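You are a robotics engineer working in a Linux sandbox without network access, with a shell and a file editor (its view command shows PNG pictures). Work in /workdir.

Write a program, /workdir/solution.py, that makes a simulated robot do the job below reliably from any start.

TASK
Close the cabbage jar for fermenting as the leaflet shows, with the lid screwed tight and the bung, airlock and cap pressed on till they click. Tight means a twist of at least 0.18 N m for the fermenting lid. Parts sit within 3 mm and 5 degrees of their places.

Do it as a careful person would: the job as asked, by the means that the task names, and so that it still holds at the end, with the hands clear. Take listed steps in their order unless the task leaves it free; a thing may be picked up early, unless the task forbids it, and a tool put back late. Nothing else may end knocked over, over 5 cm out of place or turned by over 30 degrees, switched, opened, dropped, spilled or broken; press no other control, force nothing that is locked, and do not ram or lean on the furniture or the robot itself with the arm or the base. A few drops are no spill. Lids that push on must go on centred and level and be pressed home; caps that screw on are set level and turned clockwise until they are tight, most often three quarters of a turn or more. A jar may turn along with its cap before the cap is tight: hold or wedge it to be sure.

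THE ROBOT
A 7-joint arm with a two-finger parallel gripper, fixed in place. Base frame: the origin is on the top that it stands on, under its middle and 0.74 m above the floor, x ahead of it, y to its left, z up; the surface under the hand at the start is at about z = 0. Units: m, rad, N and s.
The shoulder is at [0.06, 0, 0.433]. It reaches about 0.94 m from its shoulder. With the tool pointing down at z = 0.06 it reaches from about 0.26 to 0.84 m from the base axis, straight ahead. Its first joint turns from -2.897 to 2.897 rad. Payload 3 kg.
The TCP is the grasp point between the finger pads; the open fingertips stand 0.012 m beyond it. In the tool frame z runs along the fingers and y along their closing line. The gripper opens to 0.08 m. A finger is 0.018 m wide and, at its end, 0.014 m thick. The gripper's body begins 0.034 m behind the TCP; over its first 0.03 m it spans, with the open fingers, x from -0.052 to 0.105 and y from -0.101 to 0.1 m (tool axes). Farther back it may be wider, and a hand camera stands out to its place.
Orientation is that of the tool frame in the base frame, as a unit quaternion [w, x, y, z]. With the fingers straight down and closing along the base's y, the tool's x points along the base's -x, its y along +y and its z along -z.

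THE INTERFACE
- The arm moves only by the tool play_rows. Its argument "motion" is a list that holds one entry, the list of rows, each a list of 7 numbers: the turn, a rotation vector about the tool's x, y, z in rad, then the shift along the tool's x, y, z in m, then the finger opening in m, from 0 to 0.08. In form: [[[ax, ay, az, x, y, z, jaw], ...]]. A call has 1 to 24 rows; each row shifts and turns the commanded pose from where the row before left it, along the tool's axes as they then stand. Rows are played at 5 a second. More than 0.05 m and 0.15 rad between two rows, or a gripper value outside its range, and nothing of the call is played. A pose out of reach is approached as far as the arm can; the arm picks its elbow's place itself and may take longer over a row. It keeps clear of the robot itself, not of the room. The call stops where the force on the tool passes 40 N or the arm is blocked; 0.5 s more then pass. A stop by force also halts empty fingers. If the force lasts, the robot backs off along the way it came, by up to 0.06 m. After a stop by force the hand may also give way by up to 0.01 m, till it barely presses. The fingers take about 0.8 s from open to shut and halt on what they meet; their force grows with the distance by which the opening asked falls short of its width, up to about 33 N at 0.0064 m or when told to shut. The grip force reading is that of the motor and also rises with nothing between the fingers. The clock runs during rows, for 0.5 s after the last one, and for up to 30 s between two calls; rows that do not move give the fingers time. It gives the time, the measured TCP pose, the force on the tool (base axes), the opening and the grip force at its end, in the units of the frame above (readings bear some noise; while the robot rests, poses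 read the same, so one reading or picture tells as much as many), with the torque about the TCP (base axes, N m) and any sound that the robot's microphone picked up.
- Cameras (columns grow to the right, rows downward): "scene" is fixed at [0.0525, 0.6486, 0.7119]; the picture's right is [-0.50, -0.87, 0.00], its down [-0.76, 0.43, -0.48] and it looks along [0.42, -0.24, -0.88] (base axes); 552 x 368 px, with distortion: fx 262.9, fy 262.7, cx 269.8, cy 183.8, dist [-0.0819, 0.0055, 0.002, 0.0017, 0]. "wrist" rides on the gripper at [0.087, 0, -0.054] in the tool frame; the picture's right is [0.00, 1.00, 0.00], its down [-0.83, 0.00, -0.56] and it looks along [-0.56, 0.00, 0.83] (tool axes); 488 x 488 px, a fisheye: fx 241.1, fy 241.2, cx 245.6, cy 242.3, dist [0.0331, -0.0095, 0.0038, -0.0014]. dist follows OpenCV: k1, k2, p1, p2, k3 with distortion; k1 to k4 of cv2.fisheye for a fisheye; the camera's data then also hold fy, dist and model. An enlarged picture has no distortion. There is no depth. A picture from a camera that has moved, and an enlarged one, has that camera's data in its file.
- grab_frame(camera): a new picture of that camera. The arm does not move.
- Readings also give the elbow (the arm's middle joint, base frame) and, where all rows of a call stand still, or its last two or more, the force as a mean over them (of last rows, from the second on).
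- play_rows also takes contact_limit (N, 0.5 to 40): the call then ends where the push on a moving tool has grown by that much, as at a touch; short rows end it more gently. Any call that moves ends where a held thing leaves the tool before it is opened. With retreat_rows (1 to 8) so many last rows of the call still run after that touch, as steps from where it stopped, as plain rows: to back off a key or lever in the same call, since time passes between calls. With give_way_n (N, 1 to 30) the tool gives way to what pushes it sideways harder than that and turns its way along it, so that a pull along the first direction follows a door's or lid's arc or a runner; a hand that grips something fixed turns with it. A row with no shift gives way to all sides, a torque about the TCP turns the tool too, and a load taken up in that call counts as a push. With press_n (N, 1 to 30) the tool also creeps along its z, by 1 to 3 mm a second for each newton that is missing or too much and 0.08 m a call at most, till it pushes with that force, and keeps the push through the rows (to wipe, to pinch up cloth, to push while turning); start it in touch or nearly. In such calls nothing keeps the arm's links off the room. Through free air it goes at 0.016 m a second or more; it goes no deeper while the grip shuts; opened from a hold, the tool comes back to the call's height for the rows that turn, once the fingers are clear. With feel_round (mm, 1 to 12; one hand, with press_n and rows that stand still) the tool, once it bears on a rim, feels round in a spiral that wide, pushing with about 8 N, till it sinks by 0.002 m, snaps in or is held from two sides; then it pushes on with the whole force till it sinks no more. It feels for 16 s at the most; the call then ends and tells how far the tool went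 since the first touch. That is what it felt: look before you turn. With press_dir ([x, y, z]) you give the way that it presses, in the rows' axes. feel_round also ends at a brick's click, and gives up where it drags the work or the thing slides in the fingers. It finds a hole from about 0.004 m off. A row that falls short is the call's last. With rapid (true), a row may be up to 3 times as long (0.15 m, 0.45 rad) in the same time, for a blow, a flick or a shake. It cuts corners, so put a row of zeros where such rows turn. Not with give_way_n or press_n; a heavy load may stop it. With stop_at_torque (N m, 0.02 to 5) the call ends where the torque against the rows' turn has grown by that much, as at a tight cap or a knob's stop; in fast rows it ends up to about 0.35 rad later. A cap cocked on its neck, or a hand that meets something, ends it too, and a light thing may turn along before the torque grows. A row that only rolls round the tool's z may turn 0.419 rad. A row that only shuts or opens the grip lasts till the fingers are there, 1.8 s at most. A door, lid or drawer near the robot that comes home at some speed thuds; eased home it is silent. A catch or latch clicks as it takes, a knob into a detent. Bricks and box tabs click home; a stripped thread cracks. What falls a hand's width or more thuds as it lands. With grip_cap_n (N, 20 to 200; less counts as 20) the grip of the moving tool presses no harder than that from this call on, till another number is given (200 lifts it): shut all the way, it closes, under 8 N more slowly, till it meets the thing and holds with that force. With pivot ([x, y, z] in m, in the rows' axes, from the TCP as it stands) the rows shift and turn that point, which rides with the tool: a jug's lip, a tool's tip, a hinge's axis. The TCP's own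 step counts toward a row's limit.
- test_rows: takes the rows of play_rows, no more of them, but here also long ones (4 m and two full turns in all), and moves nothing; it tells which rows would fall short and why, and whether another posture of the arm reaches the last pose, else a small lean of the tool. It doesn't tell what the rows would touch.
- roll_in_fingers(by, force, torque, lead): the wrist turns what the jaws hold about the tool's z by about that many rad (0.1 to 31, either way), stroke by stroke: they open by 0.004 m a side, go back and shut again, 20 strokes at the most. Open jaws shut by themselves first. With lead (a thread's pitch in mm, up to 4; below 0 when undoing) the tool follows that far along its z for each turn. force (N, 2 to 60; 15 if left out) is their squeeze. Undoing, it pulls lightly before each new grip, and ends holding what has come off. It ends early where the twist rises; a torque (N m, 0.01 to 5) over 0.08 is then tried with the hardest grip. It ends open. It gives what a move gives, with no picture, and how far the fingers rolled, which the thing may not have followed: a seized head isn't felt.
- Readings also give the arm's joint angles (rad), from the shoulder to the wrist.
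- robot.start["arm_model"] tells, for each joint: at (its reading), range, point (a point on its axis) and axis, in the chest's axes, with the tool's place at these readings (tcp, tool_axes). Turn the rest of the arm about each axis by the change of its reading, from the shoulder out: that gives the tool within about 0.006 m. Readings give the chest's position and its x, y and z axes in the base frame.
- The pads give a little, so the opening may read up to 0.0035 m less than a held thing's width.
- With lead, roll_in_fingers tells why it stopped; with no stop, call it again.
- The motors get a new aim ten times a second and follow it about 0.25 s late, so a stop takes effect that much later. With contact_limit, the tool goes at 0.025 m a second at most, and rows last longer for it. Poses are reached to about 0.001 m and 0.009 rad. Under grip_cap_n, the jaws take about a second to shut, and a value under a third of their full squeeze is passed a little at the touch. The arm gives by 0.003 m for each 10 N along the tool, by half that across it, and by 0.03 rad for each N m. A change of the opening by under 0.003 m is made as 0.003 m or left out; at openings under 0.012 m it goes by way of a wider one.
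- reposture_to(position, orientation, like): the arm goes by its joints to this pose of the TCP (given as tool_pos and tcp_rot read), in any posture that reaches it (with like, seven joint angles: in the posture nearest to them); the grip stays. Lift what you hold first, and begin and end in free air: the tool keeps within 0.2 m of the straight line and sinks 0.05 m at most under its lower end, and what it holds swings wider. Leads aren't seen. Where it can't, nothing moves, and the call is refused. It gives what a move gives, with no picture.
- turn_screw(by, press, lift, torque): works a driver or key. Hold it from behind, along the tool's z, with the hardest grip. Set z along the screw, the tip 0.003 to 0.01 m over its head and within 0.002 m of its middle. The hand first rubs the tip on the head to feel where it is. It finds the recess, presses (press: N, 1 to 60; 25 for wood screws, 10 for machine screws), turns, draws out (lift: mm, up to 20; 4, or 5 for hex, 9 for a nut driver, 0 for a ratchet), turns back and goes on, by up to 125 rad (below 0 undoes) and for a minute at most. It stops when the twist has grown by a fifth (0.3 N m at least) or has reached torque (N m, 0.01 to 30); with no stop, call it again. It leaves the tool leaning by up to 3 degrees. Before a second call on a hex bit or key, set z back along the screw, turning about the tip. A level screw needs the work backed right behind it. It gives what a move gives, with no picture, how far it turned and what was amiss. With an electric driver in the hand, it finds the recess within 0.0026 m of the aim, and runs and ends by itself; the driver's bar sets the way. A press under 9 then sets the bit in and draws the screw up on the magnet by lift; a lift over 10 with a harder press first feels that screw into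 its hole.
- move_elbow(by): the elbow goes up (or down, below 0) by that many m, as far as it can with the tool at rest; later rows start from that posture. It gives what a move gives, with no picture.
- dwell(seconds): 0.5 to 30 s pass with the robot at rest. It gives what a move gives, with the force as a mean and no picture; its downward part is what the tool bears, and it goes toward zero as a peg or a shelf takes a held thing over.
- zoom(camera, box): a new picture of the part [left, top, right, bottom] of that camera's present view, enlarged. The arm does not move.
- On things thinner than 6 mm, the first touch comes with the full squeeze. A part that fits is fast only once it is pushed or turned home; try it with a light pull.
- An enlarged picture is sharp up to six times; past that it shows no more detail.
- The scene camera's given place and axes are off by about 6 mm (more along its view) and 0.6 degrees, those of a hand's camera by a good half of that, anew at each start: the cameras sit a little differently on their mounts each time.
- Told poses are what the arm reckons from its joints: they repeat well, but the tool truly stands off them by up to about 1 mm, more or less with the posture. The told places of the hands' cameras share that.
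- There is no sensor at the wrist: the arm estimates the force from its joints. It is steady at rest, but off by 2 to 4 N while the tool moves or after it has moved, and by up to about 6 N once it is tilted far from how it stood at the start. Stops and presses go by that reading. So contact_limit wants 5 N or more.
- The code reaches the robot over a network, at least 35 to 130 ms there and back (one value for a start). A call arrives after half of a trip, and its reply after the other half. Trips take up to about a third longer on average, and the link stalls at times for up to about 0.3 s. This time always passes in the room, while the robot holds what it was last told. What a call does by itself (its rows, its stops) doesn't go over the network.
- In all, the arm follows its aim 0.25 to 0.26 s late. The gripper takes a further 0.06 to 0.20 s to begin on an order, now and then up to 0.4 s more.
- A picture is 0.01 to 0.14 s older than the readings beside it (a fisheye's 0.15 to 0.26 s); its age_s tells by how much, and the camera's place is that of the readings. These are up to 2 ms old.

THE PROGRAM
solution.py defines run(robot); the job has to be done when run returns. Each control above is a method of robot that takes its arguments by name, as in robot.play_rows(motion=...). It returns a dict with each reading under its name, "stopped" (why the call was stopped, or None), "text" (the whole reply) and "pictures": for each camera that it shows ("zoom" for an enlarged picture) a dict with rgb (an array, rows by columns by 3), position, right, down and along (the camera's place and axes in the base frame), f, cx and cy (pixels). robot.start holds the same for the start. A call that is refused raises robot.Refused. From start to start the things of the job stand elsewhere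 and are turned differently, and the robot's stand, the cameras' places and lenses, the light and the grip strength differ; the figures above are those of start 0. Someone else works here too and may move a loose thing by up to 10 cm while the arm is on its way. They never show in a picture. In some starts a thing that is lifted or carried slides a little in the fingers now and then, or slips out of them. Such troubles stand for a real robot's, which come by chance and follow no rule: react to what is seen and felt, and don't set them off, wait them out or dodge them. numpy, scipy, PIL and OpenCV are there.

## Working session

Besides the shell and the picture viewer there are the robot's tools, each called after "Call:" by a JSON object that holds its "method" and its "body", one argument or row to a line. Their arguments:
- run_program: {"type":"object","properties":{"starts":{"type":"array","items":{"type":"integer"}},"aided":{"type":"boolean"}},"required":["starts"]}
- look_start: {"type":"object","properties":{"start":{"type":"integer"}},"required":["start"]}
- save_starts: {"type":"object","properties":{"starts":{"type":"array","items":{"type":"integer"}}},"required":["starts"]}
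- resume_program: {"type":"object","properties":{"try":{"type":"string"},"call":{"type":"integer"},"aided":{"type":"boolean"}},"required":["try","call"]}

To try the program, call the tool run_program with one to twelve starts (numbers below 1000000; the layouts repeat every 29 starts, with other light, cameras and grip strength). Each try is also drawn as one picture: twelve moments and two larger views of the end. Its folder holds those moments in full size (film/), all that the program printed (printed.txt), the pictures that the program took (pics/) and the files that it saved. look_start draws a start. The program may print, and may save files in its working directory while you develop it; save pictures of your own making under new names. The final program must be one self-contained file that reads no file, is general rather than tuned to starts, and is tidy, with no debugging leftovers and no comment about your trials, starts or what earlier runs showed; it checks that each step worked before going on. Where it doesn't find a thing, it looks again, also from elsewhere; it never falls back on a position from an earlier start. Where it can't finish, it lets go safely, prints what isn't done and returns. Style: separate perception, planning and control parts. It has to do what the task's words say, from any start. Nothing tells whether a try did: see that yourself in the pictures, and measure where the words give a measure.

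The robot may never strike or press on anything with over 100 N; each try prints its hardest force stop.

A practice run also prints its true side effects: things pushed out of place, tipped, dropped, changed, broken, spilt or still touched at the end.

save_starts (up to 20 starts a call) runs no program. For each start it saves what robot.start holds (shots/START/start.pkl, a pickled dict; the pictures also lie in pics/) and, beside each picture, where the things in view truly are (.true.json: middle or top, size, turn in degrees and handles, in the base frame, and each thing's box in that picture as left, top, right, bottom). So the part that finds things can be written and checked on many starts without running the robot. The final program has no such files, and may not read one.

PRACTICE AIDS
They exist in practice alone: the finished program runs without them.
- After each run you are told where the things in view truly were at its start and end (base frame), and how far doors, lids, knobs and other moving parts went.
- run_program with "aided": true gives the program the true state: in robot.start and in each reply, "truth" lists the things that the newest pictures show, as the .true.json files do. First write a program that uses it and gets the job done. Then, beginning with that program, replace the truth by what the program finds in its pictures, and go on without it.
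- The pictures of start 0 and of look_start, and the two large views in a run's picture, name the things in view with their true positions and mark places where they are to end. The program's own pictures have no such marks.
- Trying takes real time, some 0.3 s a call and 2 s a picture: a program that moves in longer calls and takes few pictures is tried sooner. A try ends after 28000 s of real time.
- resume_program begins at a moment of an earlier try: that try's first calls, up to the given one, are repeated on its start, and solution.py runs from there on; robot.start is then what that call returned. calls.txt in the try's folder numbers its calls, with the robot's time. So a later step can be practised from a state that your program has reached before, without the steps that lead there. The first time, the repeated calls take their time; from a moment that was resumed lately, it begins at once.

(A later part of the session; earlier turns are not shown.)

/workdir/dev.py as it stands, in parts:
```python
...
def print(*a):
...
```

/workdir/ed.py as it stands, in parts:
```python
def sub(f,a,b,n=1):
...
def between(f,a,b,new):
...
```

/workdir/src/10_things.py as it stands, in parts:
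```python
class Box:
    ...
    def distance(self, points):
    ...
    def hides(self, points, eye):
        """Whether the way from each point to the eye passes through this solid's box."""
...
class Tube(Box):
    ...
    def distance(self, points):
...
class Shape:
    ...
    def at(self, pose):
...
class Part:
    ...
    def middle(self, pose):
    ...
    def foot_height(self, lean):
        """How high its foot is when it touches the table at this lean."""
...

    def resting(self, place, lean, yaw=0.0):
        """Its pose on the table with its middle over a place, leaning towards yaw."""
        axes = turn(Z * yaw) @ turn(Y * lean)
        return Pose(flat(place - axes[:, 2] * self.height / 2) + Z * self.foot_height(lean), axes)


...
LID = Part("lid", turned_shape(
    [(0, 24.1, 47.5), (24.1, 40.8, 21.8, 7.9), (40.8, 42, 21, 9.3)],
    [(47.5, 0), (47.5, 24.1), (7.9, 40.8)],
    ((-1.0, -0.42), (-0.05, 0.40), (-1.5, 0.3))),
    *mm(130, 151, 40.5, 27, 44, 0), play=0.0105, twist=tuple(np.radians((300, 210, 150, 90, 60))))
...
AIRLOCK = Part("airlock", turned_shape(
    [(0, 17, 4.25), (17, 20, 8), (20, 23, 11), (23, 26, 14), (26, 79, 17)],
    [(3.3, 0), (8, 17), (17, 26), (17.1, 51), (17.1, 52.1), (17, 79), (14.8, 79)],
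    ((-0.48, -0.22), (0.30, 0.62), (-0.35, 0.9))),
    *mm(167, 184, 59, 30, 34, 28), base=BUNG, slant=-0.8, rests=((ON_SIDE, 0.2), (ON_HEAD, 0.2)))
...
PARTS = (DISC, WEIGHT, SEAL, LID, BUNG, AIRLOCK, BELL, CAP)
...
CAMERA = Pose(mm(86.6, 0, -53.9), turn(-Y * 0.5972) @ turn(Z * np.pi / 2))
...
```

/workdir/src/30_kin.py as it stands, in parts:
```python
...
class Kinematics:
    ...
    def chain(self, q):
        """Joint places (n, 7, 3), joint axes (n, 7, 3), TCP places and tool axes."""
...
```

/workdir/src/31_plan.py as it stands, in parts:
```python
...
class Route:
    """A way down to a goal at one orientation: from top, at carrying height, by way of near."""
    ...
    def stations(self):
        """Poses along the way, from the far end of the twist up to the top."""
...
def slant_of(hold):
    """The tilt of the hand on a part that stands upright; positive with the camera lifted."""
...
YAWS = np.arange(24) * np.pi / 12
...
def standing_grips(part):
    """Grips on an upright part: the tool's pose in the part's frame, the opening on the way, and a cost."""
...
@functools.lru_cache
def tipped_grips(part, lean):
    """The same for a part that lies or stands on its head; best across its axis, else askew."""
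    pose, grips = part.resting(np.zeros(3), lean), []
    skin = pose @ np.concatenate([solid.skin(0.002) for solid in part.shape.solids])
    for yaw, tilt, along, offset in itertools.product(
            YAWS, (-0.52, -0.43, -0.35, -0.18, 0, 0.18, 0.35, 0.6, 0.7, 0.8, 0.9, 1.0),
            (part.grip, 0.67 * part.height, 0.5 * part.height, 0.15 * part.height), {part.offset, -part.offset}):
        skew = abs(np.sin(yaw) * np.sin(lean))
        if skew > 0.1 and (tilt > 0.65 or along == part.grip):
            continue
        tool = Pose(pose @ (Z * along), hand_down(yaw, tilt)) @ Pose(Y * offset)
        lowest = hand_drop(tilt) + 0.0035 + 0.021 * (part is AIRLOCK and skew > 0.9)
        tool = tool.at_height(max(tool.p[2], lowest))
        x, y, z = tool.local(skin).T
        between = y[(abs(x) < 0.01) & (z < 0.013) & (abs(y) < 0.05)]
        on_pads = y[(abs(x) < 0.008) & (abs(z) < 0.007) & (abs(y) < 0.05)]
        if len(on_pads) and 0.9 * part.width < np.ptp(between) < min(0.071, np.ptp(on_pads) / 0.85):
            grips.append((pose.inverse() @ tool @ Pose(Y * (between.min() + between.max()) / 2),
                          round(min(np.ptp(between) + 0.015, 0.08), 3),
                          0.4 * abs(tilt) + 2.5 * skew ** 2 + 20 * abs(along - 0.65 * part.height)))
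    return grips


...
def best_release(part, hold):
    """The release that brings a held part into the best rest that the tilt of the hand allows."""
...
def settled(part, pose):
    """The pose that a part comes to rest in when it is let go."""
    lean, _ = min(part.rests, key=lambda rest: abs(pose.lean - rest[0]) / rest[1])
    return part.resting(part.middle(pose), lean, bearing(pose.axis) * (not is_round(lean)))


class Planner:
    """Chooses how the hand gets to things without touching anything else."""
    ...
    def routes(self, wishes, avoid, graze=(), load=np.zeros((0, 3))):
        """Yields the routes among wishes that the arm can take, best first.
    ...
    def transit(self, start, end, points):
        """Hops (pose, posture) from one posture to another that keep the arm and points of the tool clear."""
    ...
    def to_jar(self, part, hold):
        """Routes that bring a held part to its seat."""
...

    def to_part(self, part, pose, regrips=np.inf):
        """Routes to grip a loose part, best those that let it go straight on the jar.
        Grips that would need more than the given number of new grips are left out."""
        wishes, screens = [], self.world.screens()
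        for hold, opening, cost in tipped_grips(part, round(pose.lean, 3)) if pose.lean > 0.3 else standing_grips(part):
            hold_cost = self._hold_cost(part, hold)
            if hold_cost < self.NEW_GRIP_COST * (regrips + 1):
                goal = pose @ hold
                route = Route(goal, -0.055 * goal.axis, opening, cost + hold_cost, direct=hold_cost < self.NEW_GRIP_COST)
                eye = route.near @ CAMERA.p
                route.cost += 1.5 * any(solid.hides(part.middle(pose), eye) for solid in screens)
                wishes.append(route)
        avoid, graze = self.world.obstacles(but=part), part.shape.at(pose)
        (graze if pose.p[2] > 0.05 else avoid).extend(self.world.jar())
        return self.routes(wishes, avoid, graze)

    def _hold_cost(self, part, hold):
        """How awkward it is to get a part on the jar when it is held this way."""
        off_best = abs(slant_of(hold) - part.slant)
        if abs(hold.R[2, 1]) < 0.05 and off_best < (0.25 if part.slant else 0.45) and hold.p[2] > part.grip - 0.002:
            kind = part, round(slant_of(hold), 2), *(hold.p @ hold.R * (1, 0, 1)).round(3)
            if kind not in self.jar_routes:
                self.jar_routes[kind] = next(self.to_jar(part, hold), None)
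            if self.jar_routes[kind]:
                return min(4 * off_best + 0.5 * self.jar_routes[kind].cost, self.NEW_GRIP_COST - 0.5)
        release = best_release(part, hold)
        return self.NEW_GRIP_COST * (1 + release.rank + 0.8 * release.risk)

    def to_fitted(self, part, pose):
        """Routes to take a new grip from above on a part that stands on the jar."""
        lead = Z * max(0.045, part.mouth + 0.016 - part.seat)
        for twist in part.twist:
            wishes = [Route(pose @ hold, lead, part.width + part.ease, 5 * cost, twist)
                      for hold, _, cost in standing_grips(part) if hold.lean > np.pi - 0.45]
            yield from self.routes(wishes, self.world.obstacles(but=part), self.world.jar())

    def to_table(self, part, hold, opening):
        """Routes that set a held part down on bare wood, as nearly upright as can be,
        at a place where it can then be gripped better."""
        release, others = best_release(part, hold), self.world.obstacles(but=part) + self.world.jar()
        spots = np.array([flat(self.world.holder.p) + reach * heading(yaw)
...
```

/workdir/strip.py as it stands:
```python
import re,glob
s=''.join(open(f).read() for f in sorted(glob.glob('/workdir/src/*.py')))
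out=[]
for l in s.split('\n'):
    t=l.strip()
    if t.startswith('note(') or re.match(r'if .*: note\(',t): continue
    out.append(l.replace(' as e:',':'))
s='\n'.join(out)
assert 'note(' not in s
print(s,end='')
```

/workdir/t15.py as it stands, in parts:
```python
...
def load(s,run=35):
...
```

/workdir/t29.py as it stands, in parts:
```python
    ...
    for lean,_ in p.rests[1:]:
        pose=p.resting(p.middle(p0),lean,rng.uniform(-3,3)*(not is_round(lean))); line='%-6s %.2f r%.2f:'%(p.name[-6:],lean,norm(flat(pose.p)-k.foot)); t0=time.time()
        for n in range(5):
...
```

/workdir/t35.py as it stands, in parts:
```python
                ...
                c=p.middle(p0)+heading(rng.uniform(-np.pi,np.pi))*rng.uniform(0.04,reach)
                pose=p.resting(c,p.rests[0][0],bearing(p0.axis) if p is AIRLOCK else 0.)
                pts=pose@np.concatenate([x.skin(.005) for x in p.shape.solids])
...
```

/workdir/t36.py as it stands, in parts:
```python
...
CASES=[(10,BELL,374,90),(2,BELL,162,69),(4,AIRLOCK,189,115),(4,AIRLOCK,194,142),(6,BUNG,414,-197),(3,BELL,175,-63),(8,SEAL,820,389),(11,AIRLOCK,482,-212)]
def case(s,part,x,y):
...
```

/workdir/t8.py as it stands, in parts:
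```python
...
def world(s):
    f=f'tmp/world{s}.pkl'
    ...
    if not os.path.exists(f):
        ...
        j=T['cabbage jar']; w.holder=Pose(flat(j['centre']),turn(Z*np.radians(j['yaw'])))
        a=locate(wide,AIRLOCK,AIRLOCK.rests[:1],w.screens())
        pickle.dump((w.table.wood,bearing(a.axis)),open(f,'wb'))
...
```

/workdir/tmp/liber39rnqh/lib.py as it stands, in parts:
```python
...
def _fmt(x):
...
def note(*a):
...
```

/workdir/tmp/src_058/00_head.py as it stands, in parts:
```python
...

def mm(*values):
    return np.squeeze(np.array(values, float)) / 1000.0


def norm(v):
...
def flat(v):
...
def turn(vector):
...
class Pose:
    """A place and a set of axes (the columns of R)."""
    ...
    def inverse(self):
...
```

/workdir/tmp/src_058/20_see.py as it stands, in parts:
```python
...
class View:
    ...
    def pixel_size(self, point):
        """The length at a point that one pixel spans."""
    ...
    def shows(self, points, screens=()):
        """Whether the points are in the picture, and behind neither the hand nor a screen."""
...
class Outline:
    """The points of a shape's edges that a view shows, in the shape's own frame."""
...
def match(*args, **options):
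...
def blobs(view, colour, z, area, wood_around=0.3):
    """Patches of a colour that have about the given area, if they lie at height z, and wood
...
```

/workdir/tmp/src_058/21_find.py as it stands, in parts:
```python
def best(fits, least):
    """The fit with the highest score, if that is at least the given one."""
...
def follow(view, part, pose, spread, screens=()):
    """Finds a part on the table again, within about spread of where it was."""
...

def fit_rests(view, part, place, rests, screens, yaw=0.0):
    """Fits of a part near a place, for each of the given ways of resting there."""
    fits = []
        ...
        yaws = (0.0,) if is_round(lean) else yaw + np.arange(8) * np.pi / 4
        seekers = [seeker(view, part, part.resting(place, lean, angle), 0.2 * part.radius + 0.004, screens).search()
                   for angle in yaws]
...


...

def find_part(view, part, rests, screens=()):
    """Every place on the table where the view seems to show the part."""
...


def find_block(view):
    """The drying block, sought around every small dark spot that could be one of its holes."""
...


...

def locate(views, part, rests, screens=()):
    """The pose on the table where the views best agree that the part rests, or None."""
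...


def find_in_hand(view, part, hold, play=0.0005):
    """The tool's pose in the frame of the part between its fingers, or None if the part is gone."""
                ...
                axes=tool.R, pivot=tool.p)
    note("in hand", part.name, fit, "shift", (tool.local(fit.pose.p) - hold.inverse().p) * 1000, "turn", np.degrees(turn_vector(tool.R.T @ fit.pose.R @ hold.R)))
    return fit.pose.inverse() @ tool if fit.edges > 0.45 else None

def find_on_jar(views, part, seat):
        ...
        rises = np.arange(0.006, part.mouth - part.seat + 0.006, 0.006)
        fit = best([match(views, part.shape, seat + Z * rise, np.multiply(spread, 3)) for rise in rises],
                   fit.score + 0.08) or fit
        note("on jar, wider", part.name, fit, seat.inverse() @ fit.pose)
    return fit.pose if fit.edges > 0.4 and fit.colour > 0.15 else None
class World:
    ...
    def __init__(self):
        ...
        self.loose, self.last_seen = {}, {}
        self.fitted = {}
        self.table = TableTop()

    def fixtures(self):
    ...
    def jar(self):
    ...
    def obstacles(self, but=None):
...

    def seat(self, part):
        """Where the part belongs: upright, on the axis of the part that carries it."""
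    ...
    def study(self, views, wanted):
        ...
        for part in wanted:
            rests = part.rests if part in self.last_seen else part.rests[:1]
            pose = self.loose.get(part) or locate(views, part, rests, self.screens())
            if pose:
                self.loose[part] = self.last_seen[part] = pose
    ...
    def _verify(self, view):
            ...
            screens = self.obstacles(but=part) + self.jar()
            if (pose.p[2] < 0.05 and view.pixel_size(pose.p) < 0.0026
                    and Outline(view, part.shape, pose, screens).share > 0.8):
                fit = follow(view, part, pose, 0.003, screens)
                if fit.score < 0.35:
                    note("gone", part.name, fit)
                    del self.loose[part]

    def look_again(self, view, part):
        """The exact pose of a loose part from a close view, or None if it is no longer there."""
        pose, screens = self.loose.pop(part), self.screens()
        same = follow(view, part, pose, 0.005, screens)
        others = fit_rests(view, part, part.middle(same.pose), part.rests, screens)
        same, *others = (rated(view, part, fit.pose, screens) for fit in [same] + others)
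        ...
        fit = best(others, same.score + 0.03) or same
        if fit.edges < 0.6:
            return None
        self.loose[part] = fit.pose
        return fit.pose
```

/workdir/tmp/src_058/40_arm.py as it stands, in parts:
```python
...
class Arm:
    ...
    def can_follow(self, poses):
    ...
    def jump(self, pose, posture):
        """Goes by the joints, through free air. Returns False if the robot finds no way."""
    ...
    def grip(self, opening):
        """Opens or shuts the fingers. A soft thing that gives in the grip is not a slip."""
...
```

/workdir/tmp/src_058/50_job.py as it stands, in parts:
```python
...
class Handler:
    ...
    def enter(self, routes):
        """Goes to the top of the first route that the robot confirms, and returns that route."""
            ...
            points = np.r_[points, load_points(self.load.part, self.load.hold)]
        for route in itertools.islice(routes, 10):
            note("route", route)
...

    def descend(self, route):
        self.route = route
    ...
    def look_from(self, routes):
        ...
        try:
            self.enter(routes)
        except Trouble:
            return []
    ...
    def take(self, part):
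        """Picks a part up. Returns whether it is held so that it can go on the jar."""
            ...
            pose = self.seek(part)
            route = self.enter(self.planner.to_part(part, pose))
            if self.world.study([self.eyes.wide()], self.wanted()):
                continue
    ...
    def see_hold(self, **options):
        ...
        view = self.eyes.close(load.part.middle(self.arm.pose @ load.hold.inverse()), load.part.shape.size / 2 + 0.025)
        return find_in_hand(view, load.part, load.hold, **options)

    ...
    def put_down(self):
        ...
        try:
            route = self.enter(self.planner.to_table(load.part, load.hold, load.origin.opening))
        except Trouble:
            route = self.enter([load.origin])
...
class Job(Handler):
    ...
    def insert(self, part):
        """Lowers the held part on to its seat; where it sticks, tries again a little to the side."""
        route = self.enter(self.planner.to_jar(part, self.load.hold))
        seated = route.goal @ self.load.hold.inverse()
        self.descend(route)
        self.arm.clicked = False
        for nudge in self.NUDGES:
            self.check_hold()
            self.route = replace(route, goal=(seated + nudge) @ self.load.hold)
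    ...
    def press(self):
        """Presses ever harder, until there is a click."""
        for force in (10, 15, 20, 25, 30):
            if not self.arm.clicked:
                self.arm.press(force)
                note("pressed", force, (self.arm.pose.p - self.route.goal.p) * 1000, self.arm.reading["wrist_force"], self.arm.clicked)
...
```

```bash
cd /workdir && python - <<'E'
from ed import *
# --- head
sub('head','''def mm(*values):''','''class NoWay(Trouble):
    """No route was found that the arm can take."""


def mm(*values):''')
# --- things: resting on a level
between('things','    def resting(self, place, lean, yaw=0.0):','\n\nON_SIDE','''    def resting(self, spot, lean, yaw=0.0):
        """Its pose with its middle over a spot on a level top, leaning towards yaw."""
        axes = turn(Z * yaw) @ turn(Y * lean)
        return Pose(spot - flat(axes[:, 2]) * self.height / 2 + Z * self.foot_height(lean), axes)

    def spot(self, pose):
        """The spot that it rests over."""
        return flat(self.middle(pose)) + Z * (pose.p[2] - self.foot_height(pose.lean))
''')
sub('plan','return part.resting(part.middle(pose), lean,','return part.resting(flat(part.middle(pose)), lean,')
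sub('find','''def fit_rests(view, part, place, rests, screens, yaw=0.0):
    """Fits of a part near a place, for each''','''def fit_rests(view, part, spot, rests, screens, yaw=0.0):
    """Fits of a part near a spot, for each''')
sub('find','part.resting(place, lean, angle)','part.resting(spot, lean, angle)')
between('find','def find_part(','def find_block','''def find_part(view, part, rests, screens, level):
    """Every place where the view seems to show the part: on the table, or on a top at a higher level."""
    area = 0.0022 if part is AIRLOCK else np.pi * (part.radius ** 2 - 0.6 * part.offset ** 2)
    rise = min(part.height / 2, 0.017)
    fits = [best(fit_rests(view, part, place - Z * rise, rests, screens, yaw), 0.45)
            for place, yaw in blobs(view, part.shape.colour, level + rise, area, wood_around=0.0 if level else 0.3)
            if view.shows(place, screens) and (not level or distance(screens, place - Z * (rise + 0.001)) < 0)]
    return [fit for fit in fits if fit and fit.share > 0.4]


''')
between('find','def locate(','def find_in_hand','''def locate(views, part, rests, screens, levels, mistakes):
    """The pose where the views best agree that the part rests, or None. Earlier mistakes count against a pose."""
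    def same(a, b):
        return norm(a.p - b.p) < 0.02 and abs(a.lean - b.lean) < 0.1

    places = []
    fits = [fit for view in views for level in levels for fit in find_part(view, part, rests, screens, level)]
    for fit in sorted(fits, key=lambda fit: fit.pixel):
        if not any(same(fit.pose, other.pose) for other in places):
            places.append(fit)
    for fit in places:
        seen = [fit] + [follow(view, part, fit.pose, 0.006, screens) for view in views
                        if view.shows(part.middle(fit.pose), screens)]
        fit.edges, fit.colour = np.average([(other.edges, other.colour) for other in seen], 0,
                                           [other.share / other.pixel for other in seen])
        fit.edges -= 0.2 * sum(same(fit.pose, mistake) for mistake in mistakes)
    fit = best(places, 0.48)
    note("located", part.name, fit, fit and fit.pose, len(places))
    return fit and fit.pose


''')
between('find','def find_in_hand(','    note("in hand"','''def find_in_hand(view, part, hold, squashed=False, play=0.0005):
    """The tool's pose in the frame of the part between its fingers, or None if the part is gone.
    A squashed part looks smaller, which must not be taken for distance."""
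    tool, sway = view.tool, 0.04 if part.offset else 0.01
    spread = (0.0002 if squashed else 0.003, play, 0.003, sway, 0.08, sway)
    fit = match([view], part.shape, tool @ hold.inverse(), spread, axes=tool.R, pivot=tool.p)
''')
sub('find','''        fit = best([match(views, part.shape, seat + Z * rise, np.multiply(spread, 3)) for rise in rises],
                   fit.score + 0.08) or fit
''','''        fit = best([match(views, part.shape, seat + Z * rise, (0.0036, 0.0036, 0.0036, sway, sway, 0))
                    for rise in rises for sway in (0.06, 0.25)], fit.score + 0.08) or fit
''')
sub('find','''        self.fitted = {}
''','''        self.fitted = {}
        self.mistakes = {part: [] for part in PARTS}  # poses at which a part was thought to be, in vain
''')
sub('find','''    def seat(self, part):''','''    def levels(self):
        """The heights of the tops that a falling part can land on."""
        lid = [LID.seat + solid.pose.p[2] + solid.half[2] for solid in LID.shape.solids[::2]]
        return [0.0, 0.022, 0.03, 0.1] + lid * (LID in self.fitted)

    def forget(self, part):
        self.mistakes[part].append(self.loose.pop(part))

    def seat(self, part):''')
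sub('find','''            rests = part.rests if part in self.last_seen else part.rests[:1]
            pose = self.loose.get(part) or locate(views, part, rests, self.screens())
''','''            rests, levels = (part.rests, self.levels()) if part in self.last_seen else (part.rests[:1], [0.0])
            pose = self.loose.get(part) or locate(views, part, rests, self.screens(), levels, self.mistakes[part])
''')
sub('find','''                    del self.loose[part]

''','''                    self.forget(part)

''')
sub('find','''            if (pose.p[2] < 0.05 and view.pixel_size(pose.p) < 0.0026
                    and Outline(view, part.shape, pose, screens).share > 0.8):
''','''            if view.pixel_size(pose.p) < 0.0026 and Outline(view, part.shape, pose, screens).share > 0.8:
''')
sub('find','pose, screens = self.loose.pop(part), self.screens()','pose, screens = self.loose[part], self.screens()')
sub('find','fit_rests(view, part, part.middle(same.pose), part.rests, screens)','fit_rests(view, part, part.spot(same.pose), part.rests, screens)')
sub('find','''        if fit.edges < 0.6:
            return None
''','''        if fit.edges < 0.6:
            return self.forget(part)
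''')
# --- plan: finer grips as a last resort, rule_out
sub('plan','''def tipped_grips(part, lean):
    """The same for a part that lies or stands on its head; best across its axis, else askew."""
''','''def any_grips(part, lean, fine=False):
    """The same for a part at any lean; best across its axis, else askew. The fine choice is for tight corners."""
    yaws = np.arange(72) * np.pi / 36 if fine else YAWS
    tilts = np.arange(-0.5, 1.35, 0.1) if fine else (-0.52, -0.43, -0.35, -0.18, 0, 0.18, 0.35, 0.6, 0.7, 0.8, 0.9, 1)
''')
sub('plan','''            YAWS, (-0.52, -0.43, -0.35, -0.18, 0, 0.18, 0.35, 0.6, 0.7, 0.8, 0.9, 1.0),
            (part.grip,''','''            yaws, tilts, (part.grip,''')
sub('plan','''        if skew > 0.1 and (tilt > 0.65 or along == part.grip):''','''        if skew > 0.1 and (tilt > 0.65 or along == part.grip) and not fine:''')
between('plan','    def to_part(self','    def to_fitted','''    def to_part(self, part, pose, regrips=np.inf):
        """Routes to grip a loose part, best those that let it go straight on the jar.
        Grips that would need more than the given number of new grips are left out."""
        grips = any_grips(part, round(pose.lean, 3)) if pose.lean > 0.3 else standing_grips(part)
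        rated = [(grip, self._hold_cost(part, grip[0])) for grip in grips]
        return self._to_grips(part, pose, [entry for entry in rated if entry[1] < self.NEW_GRIP_COST * (regrips + 1)])

    def to_cornered(self, part, pose):
        """Routes to any grip that gets a part out of a tight corner."""
        grips = any_grips(part, round(pose.lean, 3), fine=True)
        yield from self._to_grips(part, pose, [(grip, self._regrip_cost(part, grip[0])) for grip in grips])

    def _to_grips(self, part, pose, rated_grips):
        wishes, screens = [], self.world.screens()
        for (hold, opening, cost), hold_cost in rated_grips:
            goal = pose @ hold
            route = Route(goal, -0.055 * goal.axis, opening, cost + hold_cost, direct=hold_cost < self.NEW_GRIP_COST)
            eye = route.near @ CAMERA.p
            route.cost += 1.5 * any(solid.hides(part.middle(pose), eye) for solid in screens)
            wishes.append(route)
        avoid, graze = self.world.obstacles(but=part), part.shape.at(pose)
        (graze if part.spot(pose)[2] > 0.12 else avoid).extend(self.world.jar())
        return self.routes(wishes, avoid, graze)

    @staticmethod
    def _kind(part, hold):
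        return part, round(slant_of(hold), 2), *(hold.p @ hold.R * (1, 0, 1)).round(3)

    def rule_out(self, part, hold):
        """Notes that the arm found no way to the jar with this kind of hold."""
        self.jar_routes[self._kind(part, hold)] = None

    def _hold_cost(self, part, hold):
        """How awkward it is to get a part on the jar when it is held this way."""
        off_best = abs(slant_of(hold) - part.slant)
        if abs(hold.R[2, 1]) < 0.05 and off_best < (0.25 if part.slant else 0.45) and hold.p[2] > part.grip - 0.002:
            kind = self._kind(part, hold)
            if kind not in self.jar_routes:
                self.jar_routes[kind] = next(self.to_jar(part, hold), None)
            if self.jar_routes[kind]:
                return min(4 * off_best + 0.5 * self.jar_routes[kind].cost, self.NEW_GRIP_COST - 0.5)
        return self._regrip_cost(part, hold)

    def _regrip_cost(self, part, hold):
        release = best_release(part, hold)
        return self.NEW_GRIP_COST * (1 + release.rank + 0.8 * release.risk)

''')
# --- job
between('job','        for route in itertools.islice(routes, 10):','    def descend(','''        refused = []
        for route in routes:
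            traits = np.r_[route.posture, route.twist]
            if all(abs(traits - other).max() > 0.25 for other in refused):
                note("route", route)
                hops = self.planner.transit(self.arm.joints, route.posture, points)
                if hops and all(self.arm.jump(*hop) for hop in hops):
                    if not route.lead.any() or self.arm.can_follow(route.stations()[-2::-1]):
                        return route
                refused.append(traits)
                if len(refused) == 10:
                    break
        raise NoWay("the hand finds no clear way")

''')
sub('job','''            self.enter(routes)
        except Trouble:''','''            self.enter(routes)
        except NoWay:''')
sub('job','''            route = self.enter(self.planner.to_part(part, pose))
''','''            try:
                route = self.enter(itertools.chain(self.planner.to_part(part, pose), self.planner.to_cornered(part, pose)))
            except NoWay:
                self.world.forget(part)
                raise
''')
sub('job','''load.origin.opening))
        except Trouble:''','''load.origin.opening))
        except NoWay:''')
sub('job','''        return find_in_hand(view, load.part, load.hold, **options)''','''        return find_in_hand(view, load.part, load.hold, self.arm.opening < load.part.width - 0.0015, **options)''')
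sub('job','''        route = self.enter(self.planner.to_jar(part, self.load.hold))
''','''        try:
            route = self.enter(self.planner.to_jar(part, self.load.hold))
        except NoWay:
            self.planner.rule_out(part, self.load.hold)
            raise
''')
sub('job','''        """Presses ever harder, until there is a click."""
        for force in (10, 15, 20, 25, 30):
            if not self.arm.clicked:
''','''        """Presses ever harder, until there is a click or the hand skids aside."""
        start = self.arm.pose.p
        for force in (10, 15, 20, 25, 30):
            if not self.arm.clicked and norm(flat(self.arm.pose.p - start)) < 0.0025:
''')
E
grep -n "tipped_grips\|\.resting(" src/*.py t29.py t8.py t35.py t36.py x7.py | cut -c1-140
sed -i 's/pose=p.resting(p.middle(p0),/pose=p.resting(flat(p.middle(p0)),/' t29.py; sed -i 's/p.resting(np.array(T\[NAME\[p\]\]\[.centre.\]),/p.resting(flat(T[NAME[p]]["centre"]),/; s/w.screens())$/w.screens(),[0.],[])/' t8.py; sed -i 's/pose=p.resting(c,/pose=p.resting(flat(c),/' t35.py
cat > t37.py <<'E'
from t36 import *
for c in CASES[int(sys.argv[1])::2]:
    w,k,P,pose=case(*c); part=c[1]; t0=time.time()
    r=next(P.to_cornered(part,pose),None); print(c[0],part.name,c[2:],r and _fmt(r),r and r.gap,'%.0fs'%(time.time()-t0))
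E
time (python t37.py 0 > tmp/a.txt 2>&1 &  python t37.py 1 > tmp/b.txt 2>&1; wait); cat tmp/a.txt tmp/b.txt
```

```text
src/21_find.py:79:        seekers = [seeker(view, part, part.resting(spot, lean, angle), 0.2 * part.radius + 0.004, screens).search()
src/31_plan.py:84:    pose, grips = part.resting(np.zeros(3), lean), []
src/31_plan.py:130:    return part.resting(flat(part.middle(pose)), lean, bearing(pose.axis) * (not is_round(lean)))
t29.py:7:        pose=p.resting(p.middle(p0),lean,rng.uniform(-3,3)*(not is_round(lean))); line='%-6s %.2f r%.2f:'%(p.name[-6:],lean,norm(fl
t8.py:17:    for p in PARTS: w.loose[p]=p.resting(np.array(T[NAME[p]]['centre']),p.rests[0][0],ya*(p is AIRLOCK))
t35.py:10:                pose=p.resting(c,p.rests[0][0],bearing(p0.axis) if p is AIRLOCK else 0.)
t36.py:6:    pose=w.loose[part]=part.resting(mm(x,y,0),part.rests[0][0],bearing(p0.axis) if part is AIRLOCK else 0.)
10 bell (374, 90) None None 16s
Traceback (most recent call last):
  File "/workdir/t37.py", line 4, in <module>
    r=next(P.to_cornered(part,pose),None); print(c[0],part.name,c[2:],r and _fmt(r),r and r.gap,'%.0fs'%(time.time()-t0))
                                                                            ^^^^
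NameError: name '_fmt' is not defined
2 bell (162, 69) None None 10s
Traceback (most recent call last):
  File "/workdir/t37.py", line 4, in <module>
    r=next(P.to_cornered(part,pose),None); print(c[0],part.name,c[2:],r and _fmt(r),r and r.gap,'%.0fs'%(time.time()-t0))
                                                                            ^^^^
NameError: name '_fmt' is not defined
real	0m29.365s
user	0m53.142s
sys	0m0.131s
```

```bash
cd /workdir && sed -i 's/r and _fmt(r)/r and S._fmt(r)/' t37.py; time (python t37.py 0 > tmp/a.txt 2>&1 &  python t37.py 1 > tmp/b.txt 2>&1; wait); cat tmp/a.txt tmp/b.txt; cat > t38.py <<'E'
from t8 import *
s=int(sys.argv[1]); w,k=world(s); P=Planner(k,w); p=AIRLOCK
for q in PARTS[:5]: del w.loose[q]; w.fitted[q]=w.seat(q)
for xy in ((409,372),(300,-200)):
    pose=p.resting(mm(*xy,0),np.pi); line=''
    for n in range(4):
        w.loose[p]=pose; r=next(P.to_part(p,pose),None)
        if r is None: line+=' NO PICK'; break
        hold=pose.inverse()@r.goal; line+=' pick c%.1f t%.2f h%.0f o%.0f'%(r.cost,slant_of(r.goal),r.goal.p[2]*1000,r.opening*1000)
        if r.direct: line+=' DIRECT'; break
        rel=best_release(p,hold); r2=next(P.to_table(p,hold,r.opening),None)
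        if not r2: line+=' NOWHERE %s'%rel; break
        q=r2.goal@hold.inverse(); pose=settled(p,q); line+=' -> t%.2f lean %.2f drop %.0f risk %.2f |'%(rel.tilt,q.lean,1000*(q.p[2]-p.foot_height(q.lean)),rel.risk)
    print(line)
E
python t38.py 9
```

```text
10 bell (374, 90) None None 15s
4 airlock (189, 115) [cost 5.49 goal [206. 114.  18.] yaw 146 tilt 46 tw 0.0 REGRIP q [ 0.4 -0.5 -0.4  2.8  0.3  1.4  0.6]] 0.011105522322769045 12s
6 bung (414, -197) None None 11s
8 rim seal (820, 389) None None 9s
2 bell (162, 69) None None 10s
4 airlock (194, 142) [cost 7.56 goal [209. 140.  18.] yaw 131 tilt 52 tw 0.0 REGRIP q [-0.3 -0.4  0.3  2.8  0.7  1.5  0.5]] 0.0034004589351681602 13s
3 bell (175, -63) None None 8s
11 airlock (482, -212) None None 11s
 pick c3.6 t-0.52 h39 o49 -> t0.98 lean 1.64 drop 1 risk 0.14 | pick c1.3 t0.80 h18 o49 DIRECT
 pick c3.7 t-0.52 h39 o49 -> t0.98 lean 1.64 drop 1 risk 0.14 | pick c1.3 t0.80 h18 o49 DIRECT
real	0m47.936s
user	1m28.995s
sys	0m0.184s
```

```bash
cd /workdir && ./build.sh && wc -l src/*.py solution.py && python -c "import ast;ast.parse(open('solution.py').read())" && cat res.py && cat build.sh
```

```text
   125 src/00_head.py
   245 src/10_things.py
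   331 src/20_see.py
   324 src/21_find.py
    98 src/30_kin.py
   343 src/31_plan.py
   180 src/40_arm.py
   430 src/50_job.py
  2147 solution.py
  4223 total

def _resume(robot):
    import glob
    t, p = robot.start['time'], robot.start['tool_pos']
    best_ = None
    for path in sorted(glob.glob('/workdir/runs/*/ckpt_*.pkl'), reverse=True):
        try: meta = _pickle.load(open(path + '.meta', 'rb'))
        except Exception: continue
        d = abs(meta[0] - t) / 1000 + norm(np.array(meta[1]) - p) + 0.01 * norm(np.array(meta[2]) - robot.start['joint angles'])
        if best_ is None or d < best_[0]: best_ = d, path
    note('resume from', best_, t)
    job = _load(best_[1], robot)
    job.arm.reading = robot.start
    job.arm.slipped = False; job.planner.mishaps = []; job.planner.jar_routes = {}
    w = job.world
    if not hasattr(w, 'wall'):
        place, across = w.leaflet.p, w.leaflet.R[:, 1]
        w.wall = w.table.edge(place, across * np.sign(across @ (place - w.holder.p)))
    name = best_[1].split('ckpt_')[1][:-4]
    return job, [part for part in PARTS[[p.name.split()[-1] for p in PARTS].index(name):]]
#!/bin/bash
cd /workdir
if [ "$1" = final ]; then python strip.py > solution.py; else cat src/*.py dev.py devnote.py $1 devrun.py > solution.py; fi
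python -c "import solution"
```

```bash
cd /workdir && cat src/50_job.py
```

```text
@dataclass
class Load:
    """What the fingers hold."""
    part: Part
    hold: Pose      # the tool's pose in the part's frame
    origin: Route   # by which it was taken
    width: float    # the opening as it read when the grip was taken


class Handler:
    """Moves the hand about, finds loose parts, picks them up and puts them down."""

    def __init__(self, robot):
        self.arm, self.world = Arm(robot), World()
        self.eyes = Eyes(robot, self.arm)
        self.planner = Planner(Kinematics(robot.start), self.world)
        self.route = None
        self.load = None

    def enter(self, routes):
        """Goes to the top of the first route that the robot confirms, and returns that route."""
        self.leave()
        points = hand_points(round(self.arm.opening, 2))
        if self.load:
            points = np.r_[points, load_points(self.load.part, self.load.hold)]
        refused = []
        for route in routes:
            traits = np.r_[route.posture, route.twist]
            if all(abs(traits - other).max() > 0.25 for other in refused):
                note("route", route)
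                hops = self.planner.transit(self.arm.joints, route.posture, points)
                if hops and all(self.arm.jump(*hop) for hop in hops):
                    if not route.lead.any() or self.arm.can_follow(route.stations()[-2::-1]):
                        return route
                refused.append(traits)
                if len(refused) == 10:
                    break
        raise NoWay("the hand finds no clear way")

    def descend(self, route):
        self.route = route
        if not self.load:
            self.arm.jaw = route.opening
        self.arm.move(route.near + 0.15 * route.rise)
        self.arm.move(route.near, step=0.012)

    def lift(self):
        """Goes back up the last stretch of the present route. A part that sticks on the jar is left there."""
        here, route, load = self.arm.pose, self.route, self.load
        below_near = route.near.p[2] - here.p[2]
        if load and here.p[2] > 0.1 and below_near > 0.006:
            self.arm.move(here + 0.006 * Z, step=0.002)
            if self.arm.pull > 9:
                self.arm.move(here, step=0.002)
                self.let_go(route.opening)
                raise Trouble(f"the {load.part.name} sticks on the jar")
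        if below_near > 0.002:
            self.arm.move(here + route.lead * below_near / route.lead[2], step=0.015)

    def leave(self):
        """Goes back up the present route, from wherever on it the hand is."""
        if self.route:
            self.lift()
            self.arm.move(Pose(self.route.top.p, self.arm.pose.R))
            self.route = None

    def wanted(self):
        return [part for part in PARTS
                if part not in self.world.fitted and not (self.load and self.load.part is part)]

    def look_from(self, routes):
        """A wide view from the best of some outlooks, as a list; empty if none can be reached."""
        try:
            self.enter(routes)
        except NoWay:
            return []
        return [self.eyes.wide()]

    def seek(self, part):
        """The pose of a loose part; if that is not known, looks from more and more places."""
        azimuth = bearing(self.world.last_seen.get(part, self.world.holder).p - self.planner.kinematics.foot)
        outlooks = [(0, 0.42, False), (0, 0.42, True), (0.5, 0.6, False), (-0.5, 0.6, False)]
        outlooks += [(swing, 0.42, inward) for swing in (0.7, -0.7, 1.4, -1.4, -2.1) for inward in (True, False)]
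        views = []
        for swing, radius, inward in outlooks:
            if part not in self.world.loose:
                views = views[-1:] + self.look_from(self.planner.over_table(azimuth + swing, radius, inward))
                self.world.study(views, self.wanted())
        if part not in self.world.loose:
            raise Trouble(f"the {part.name} is nowhere to be seen")
        return self.world.loose[part]

    def take(self, part):
        """Picks a part up. Returns whether it is held so that it can go on the jar."""
        for _ in range(6):
            pose = self.seek(part)
            try:
                route = self.enter(itertools.chain(self.planner.to_part(part, pose), self.planner.to_cornered(part, pose)))
            except NoWay:
                self.world.forget(part)
                raise
            if self.world.study([self.eyes.wide()], self.wanted()):
                continue
            self.descend(route)
            seen = self.world.look_again(self.eyes.close(part.middle(pose), part.shape.size / 2 + 0.03), part)
            if seen:
                hold = pose.inverse() @ route.goal
                shift, angle = route.goal.gap(seen @ hold)
                note("correction", shift, angle, route.gap)
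                if shift + 0.1 * angle < min(0.008, 0.001 + route.gap / 2):
                    self.route = replace(route, goal=seen @ hold)
                    self.close_on(part, seen)
                    del self.world.loose[part]
                    self.leave()
                    return route.direct
        raise Trouble(f"the {part.name} is never where it was last seen")

    def close_on(self, part, pose):
        """Goes down the last stretch of the present route and shuts the fingers on a part."""
        route = self.route
        self.arm.move(route.goal + 0.6 * route.lead, step=0.012)
        if any(self.arm.feel(route.goal + share * route.lead, 9) for share in (0.15, 0)):
            raise Trouble(f"the hand touched something on its way to the {part.name}")
        self.arm.grip(part.squeeze)
        note("gripped", part.name, self.arm.opening, self.arm.reading["grasp_force"], self.arm.pose.p - route.goal.p)
        if not part.width - 0.0045 < self.arm.opening < route.opening - 0.003:
            raise Trouble(f"the fingers shut to {1000 * self.arm.opening:.0f} mm, which is not the {part.name}")
        self.load = Load(part, pose.inverse() @ route.goal, route, self.arm.opening)

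    def see_hold(self, **options):
        """How the part sits between the fingers now, or None if it does not show there."""
        load = self.load
        view = self.eyes.close(load.part.middle(self.arm.pose @ load.hold.inverse()), load.part.shape.size / 2 + 0.025)
        return find_in_hand(view, load.part, load.hold, self.arm.opening < load.part.width - 0.0015, **options)

    def check_hold(self):
        hold = self.see_hold()
        if hold is None:
            raise Trouble(f"the {self.load.part.name} does not show between the fingers")
        self.load.hold = hold

    def still_holds(self):
        """A slip that the robot told of is checked by eye: a lightly held part can set off a false alarm."""
        return (self.load and self.arm.opening > self.load.width - 0.002
                and (not self.arm.slipped or self.see_hold()))

    def let_go(self, opening):
        self.arm.grip(opening)
        self.load = None

    def put_down(self):
        """Sets the held part down where it is easy to take again, or else where it came from."""
        load = self.load
        try:
            route = self.enter(self.planner.to_table(load.part, load.hold, load.origin.opening))
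        except NoWay:
            route = self.enter([load.origin])
        self.descend(route)
        self.arm.feel(route.goal + 0.0005 * -Z, 6)
        rest = settled(load.part, route.goal @ load.hold.inverse())
        self.world.loose[load.part] = self.world.last_seen[load.part] = rest
        self.let_go(route.opening)
        self.leave()


# ======================================================================================
# The job
# ======================================================================================

class Job(Handler):
    """Builds the jar up part by part."""

    ATTEMPTS = 5
    NUDGES = [0.00055 * np.sqrt(k) * heading(2.4 * k) for k in range(10)]

    def survey(self):
        """Finds the jar, sets the hand camera right on its holder, and looks over the table."""
        foot, views = self.planner.kinematics.foot, [self.eyes.first["wrist"]]
        fit = find_holder(views[0]) or find_holder(self.eyes.first["scene"])
        azimuth = bearing(self.arm.pose.p - foot)
        for stop in sorted(np.arange(-2.1, 2.2, 0.6), key=lambda angle: abs(angle - azimuth)):
            if not fit:
                fit = best([find_holder(view) for view in self.look_from(self.planner.over_table(stop, 0.42))], 0)
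        if not fit:
            raise Trouble("the jar is nowhere to be seen")
        self.world.holder = fit.pose
        azimuth = bearing(fit.pose.p - foot)
        for swing, radius in ((0.9, 0.42), (0.4, 0.55), (-1.5, 0.38), (-0.85, 0.42), (-0.2, 0.42)):
            views += self.look_from(self.planner.over_table(azimuth + swing, radius))
        fit = best([find_holder(view) for view in views[-2:]], 0) or fit
        self.world.holder = fit.pose
        for _ in range(2):
            close = self.jar_views((1, 0, -1), self.world.holder.p + 0.04 * Z, 0.13)
            holder = calibrate(self.world.holder, close, views)
            if holder:
                self.world.holder = holder
                self.world.see_neck(close[::2])
                note("holder", holder, self.eyes.cameras["wrist"].error)
                self.world.study(views, PARTS)
                return
        raise Trouble("the views of the jar's holder do not agree")

    def jar_views(self, sides, point, radius):
        views = []
        for side in sides:
            self.enter(self.planner.over_jar(side))
            views.append(self.eyes.close(point, radius))
        return views

    def fetch(self, part):
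        for _ in range(6):
            if self.take(part):
                return
            self.put_down()
        raise Trouble(f"there is no grip on the {part.name} that fits the jar")

    def insert(self, part):
        """Lowers the held part on to its seat; where it sticks, tries again a little to the side."""
        try:
            route = self.enter(self.planner.to_jar(part, self.load.hold))
        except NoWay:
            self.planner.rule_out(part, self.load.hold)
            raise
        seated = route.goal @ self.load.hold.inverse()
        self.descend(route)
        self.arm.clicked = False
        for nudge in self.NUDGES:
            self.check_hold()
            self.route = replace(route, goal=(seated + nudge) @ self.load.hold)
            if self.lower(part, seated + nudge):
                self.world.fitted[part] = seated
                return
            self.lift()
        raise Trouble(f"the {part.name} does not go on")

    def lower(self, part, pose):
        """Brings the held part down to a pose, slowly enough not to jolt the jar. Returns whether it got there.

        The bung first finds its hole in the soft grip, and is then gripped hard and pressed in.
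        """
        hold, above = self.load.hold, part.mouth - pose.p[2]
        goal = pose @ hold
        self.arm.move(goal + Z * (above + 0.011))
        if self.arm.pose.gap(goal)[1] < 0.012:
            goal = Pose(pose.p, self.arm.pose.R @ hold.R.T) @ hold
        for gap in (0.008, 0.005, 0.0025):
            self.arm.move(goal + Z * (above + gap))
        note("at mouth", (self.arm.pose.p - goal.p) * 1000, (self.arm.pose @ hold.inverse()).lean)

        def arrived():
            note("lowered", (self.arm.pose.p - goal.p) * 1000, self.arm.reading["wrist_force"], self.arm.clicked)
            return self.arm.clicked or self.arm.pose.p[2] - goal.p[2] < part.play

        if part is BUNG:
            self.arm.feel(goal + Z * (above - 0.003), 10, step=0.0005)
            self.arm.grip(0.0)
            self.press()
            return arrived()
        for _ in range(2):
            self.arm.feel(goal, 6, step=0.001)
            if arrived():
                return True
        return False

    def take_fitted(self, part):
        """Takes a new grip from above on a part that is on the jar."""
        pose = self.world.fitted[part]
        self.descend(self.enter(self.planner.to_fitted(part, pose)))
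        self.close_on(part, pose)

    def turned(self):
        """How far the hand has turned clockwise from the goal of its route."""
        middle = self.route.twist / 2
        return middle + wrap(bearing(self.route.goal.R[:, 0]) - bearing(self.arm.pose.R[:, 0]) - middle)

    def arc(self, angle, step, rise=0.0):
        """Poses about the held part's axis, from the present turn of the hand to the given one."""
        goal = self.route.goal.at_height(self.arm.pose.p[2] + rise)
        angles = np.linspace(self.turned(), angle, 2 + int(abs(angle - self.turned()) / step))
        return [goal.turned(-Z * angle, (goal @ self.load.hold.inverse()).p) for angle in angles[1:]]

    def grip_again(self, squeeze):
        """Opens the fingers, turns back to where the twist began, and shuts them evenly on the part."""
        load = self.load
        self.arm.grip(load.part.width + 0.016)
        self.arm.sweep(self.arc(0.0, 0.14, rise=0.003))
        seen = self.see_hold(play=0.002)
        if seen is None:
            raise Trouble(f"the {load.part.name} does not show on the jar")
        self.route.goal = Pose(self.arm.pose @ seen.inverse().p, self.route.goal.R @ load.hold.R.T) @ load.hold
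        self.arm.settle(self.route.goal)
        note("settled", self.route.goal.local(self.arm.pose.p) * 1000)
        self.arm.grip(squeeze)
        note("gripped again", self.route.goal.local(self.arm.pose.p) * 1000, self.arm.opening, self.arm.reading["grasp_force"], self.arm.reading["wrist_force"])
        if abs(self.arm.opening - load.part.width) > 0.0045:
            raise Trouble(f"the fingers missed the {load.part.name}")

    def screw_tight(self):
        """Turns the lid until the torque stops it, and stops it again as soon as it is turned on."""
        was_stopped, total = False, 0.0
        while total < 16:
            if self.turned() > self.route.twist - 0.2:
                self.grip_again(LID.squeeze)
            start, (step, torque) = self.turned(), (0.04, 0.5) if was_stopped else (0.1, 0.4)
            stopped = self.arm.twist(self.arc(min(start + 23.5 * step, self.route.twist), step), 6, torque)
            angle, height = self.turned() - start, (self.arm.pose @ self.load.hold.inverse()).p[2] - LID.seat
            note("twist", angle, stopped, height * 1000, self.arm.reading["torque"], self.arm.opening)
            if stopped and was_stopped and angle < 0.35:
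                if height > 0.003:
                    raise Trouble("the lid jams before it is down")
                return
            was_stopped, total = stopped, total + max(angle, 0.3)
        raise Trouble("the lid turns without getting tight")

    def press(self):
        """Presses ever harder, until there is a click or the hand skids aside."""
        start = self.arm.pose.p
        for force in (10, 15, 20, 25, 30):
            if not self.arm.clicked and norm(flat(self.arm.pose.p - start)) < 0.0025:
                self.arm.press(force)
                note("pressed", force, (self.arm.pose.p - self.route.goal.p) * 1000, self.arm.reading["wrist_force"], self.arm.clicked)
        self.arm.ease_off()
        note("eased", (self.arm.pose.p - self.route.goal.p) * 1000, self.arm.reading["wrist_force"])

    def press_home(self, part):
        if part is BUNG:
            self.turn_to_click(part)
        self.press()
        if not self.arm.clicked:
            raise Trouble(f"the {part.name} does not click")

    def turn_to_click(self, part):
        """Turns a part in its seat. The grip is light, so that its snap does not jolt what lies in the jar."""
        stroke = np.linspace(0, self.route.twist, 1 + int(abs(self.route.twist) / 0.2))[1:]
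        for angle in itertools.islice(itertools.cycle(stroke), 12):
            if self.arm.clicked:
                return
            if angle == stroke[0]:
                self.grip_again(part.width - 0.0018)
            self.arm.sweep(self.arc(angle, 0.11))
            note("turned", angle, (self.arm.pose.p - self.route.goal.p) * 1000, self.arm.reading["wrist_force"], self.arm.reading["grasp_force"], self.arm.clicked)
        self.grip_again(0.0)

    def inspect(self, part):
        """Looks at the jar from two sides, and notes whether and where it carries the part."""
        self.world.fitted.pop(part, None)
        seat = self.world.seat(part)
        views = self.jar_views((1, -1), part.middle(seat), part.shape.size / 2 + 0.035)
        if part in (DISC, WEIGHT):
            self.world.see_neck(views)
        pose = find_on_jar(views, part, seat)
        if pose:
            self.world.fitted[part] = pose

    def put_on(self, part):
        """One attempt at a step of the leaflet."""
        if part in self.world.fitted:
            centred = self.world.centred(part)
            self.take_fitted(part)
            if not centred:
                del self.world.fitted[part]
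                self.insert(part)
        else:
            self.fetch(part)
            self.insert(part)
            if part is AIRLOCK and not self.arm.clicked:
                self.let_go(part.width + part.ease)
                self.take_fitted(part)
        if part is LID:
            self.screw_tight()
        elif part in (BUNG, AIRLOCK, CAP):
            self.press_home(part)
        self.let_go(part.width + part.ease)
        self.inspect(part)
        if part not in self.world.fitted:
            raise Trouble(f"the {part.name} does not show on the jar")
        if not (self.arm.clicked if part in (BUNG, AIRLOCK, CAP) else self.world.seated(part)):
            raise Trouble(f"the {part.name} does not sit right")

    def recover(self, part):
        """Gets the hand empty and up after a mishap, and finds out if the part is on the jar."""
        load, place = self.load, self.arm.pose.p
        if self.route:
            self.planner.mishaps.append(self.route.goal)
        if part not in self.world.fitted and self.still_holds():
            self.put_down()
            self.world.study([self.eyes.wide()], [part])
        else:
            self.let_go(max(self.arm.jaw, part.width + part.ease))
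            self.leave()
            if load:
                self.world.last_seen[part] = Pose(place)
        if part not in self.world.loose and norm(flat(place - self.world.holder.p)) < 0.1:
            self.inspect(part)

    def complete(self, part):
        for attempt in range(self.ATTEMPTS):
            try:
                if attempt:
                    self.recover(part)
                self.put_on(part)
                return
            except Trouble as trouble:
                print(f"{part.name}: {trouble}")
        raise Trouble(f"the {part.name} could not be put on")

    def give_up(self, part):
        """Leaves the hand empty and clear of everything, as far as that can be done."""
        for _ in range(2):
            try:
                self.recover(part)
                return
            except Trouble as trouble:
                print(f"While letting go: {trouble}")


def run(robot):
    job, todo = Job(robot), list(PARTS)
    try:
        job.survey()
        while todo:
            note("=====", todo[0].name)
            job.complete(todo[0])
            todo.pop(0)
        print("The jar is closed.")
    except Trouble as trouble:
        print(f"Stopped: {trouble}. Not done: {', '.join(part.name for part in todo)}.")
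        job.give_up(todo[0])
```

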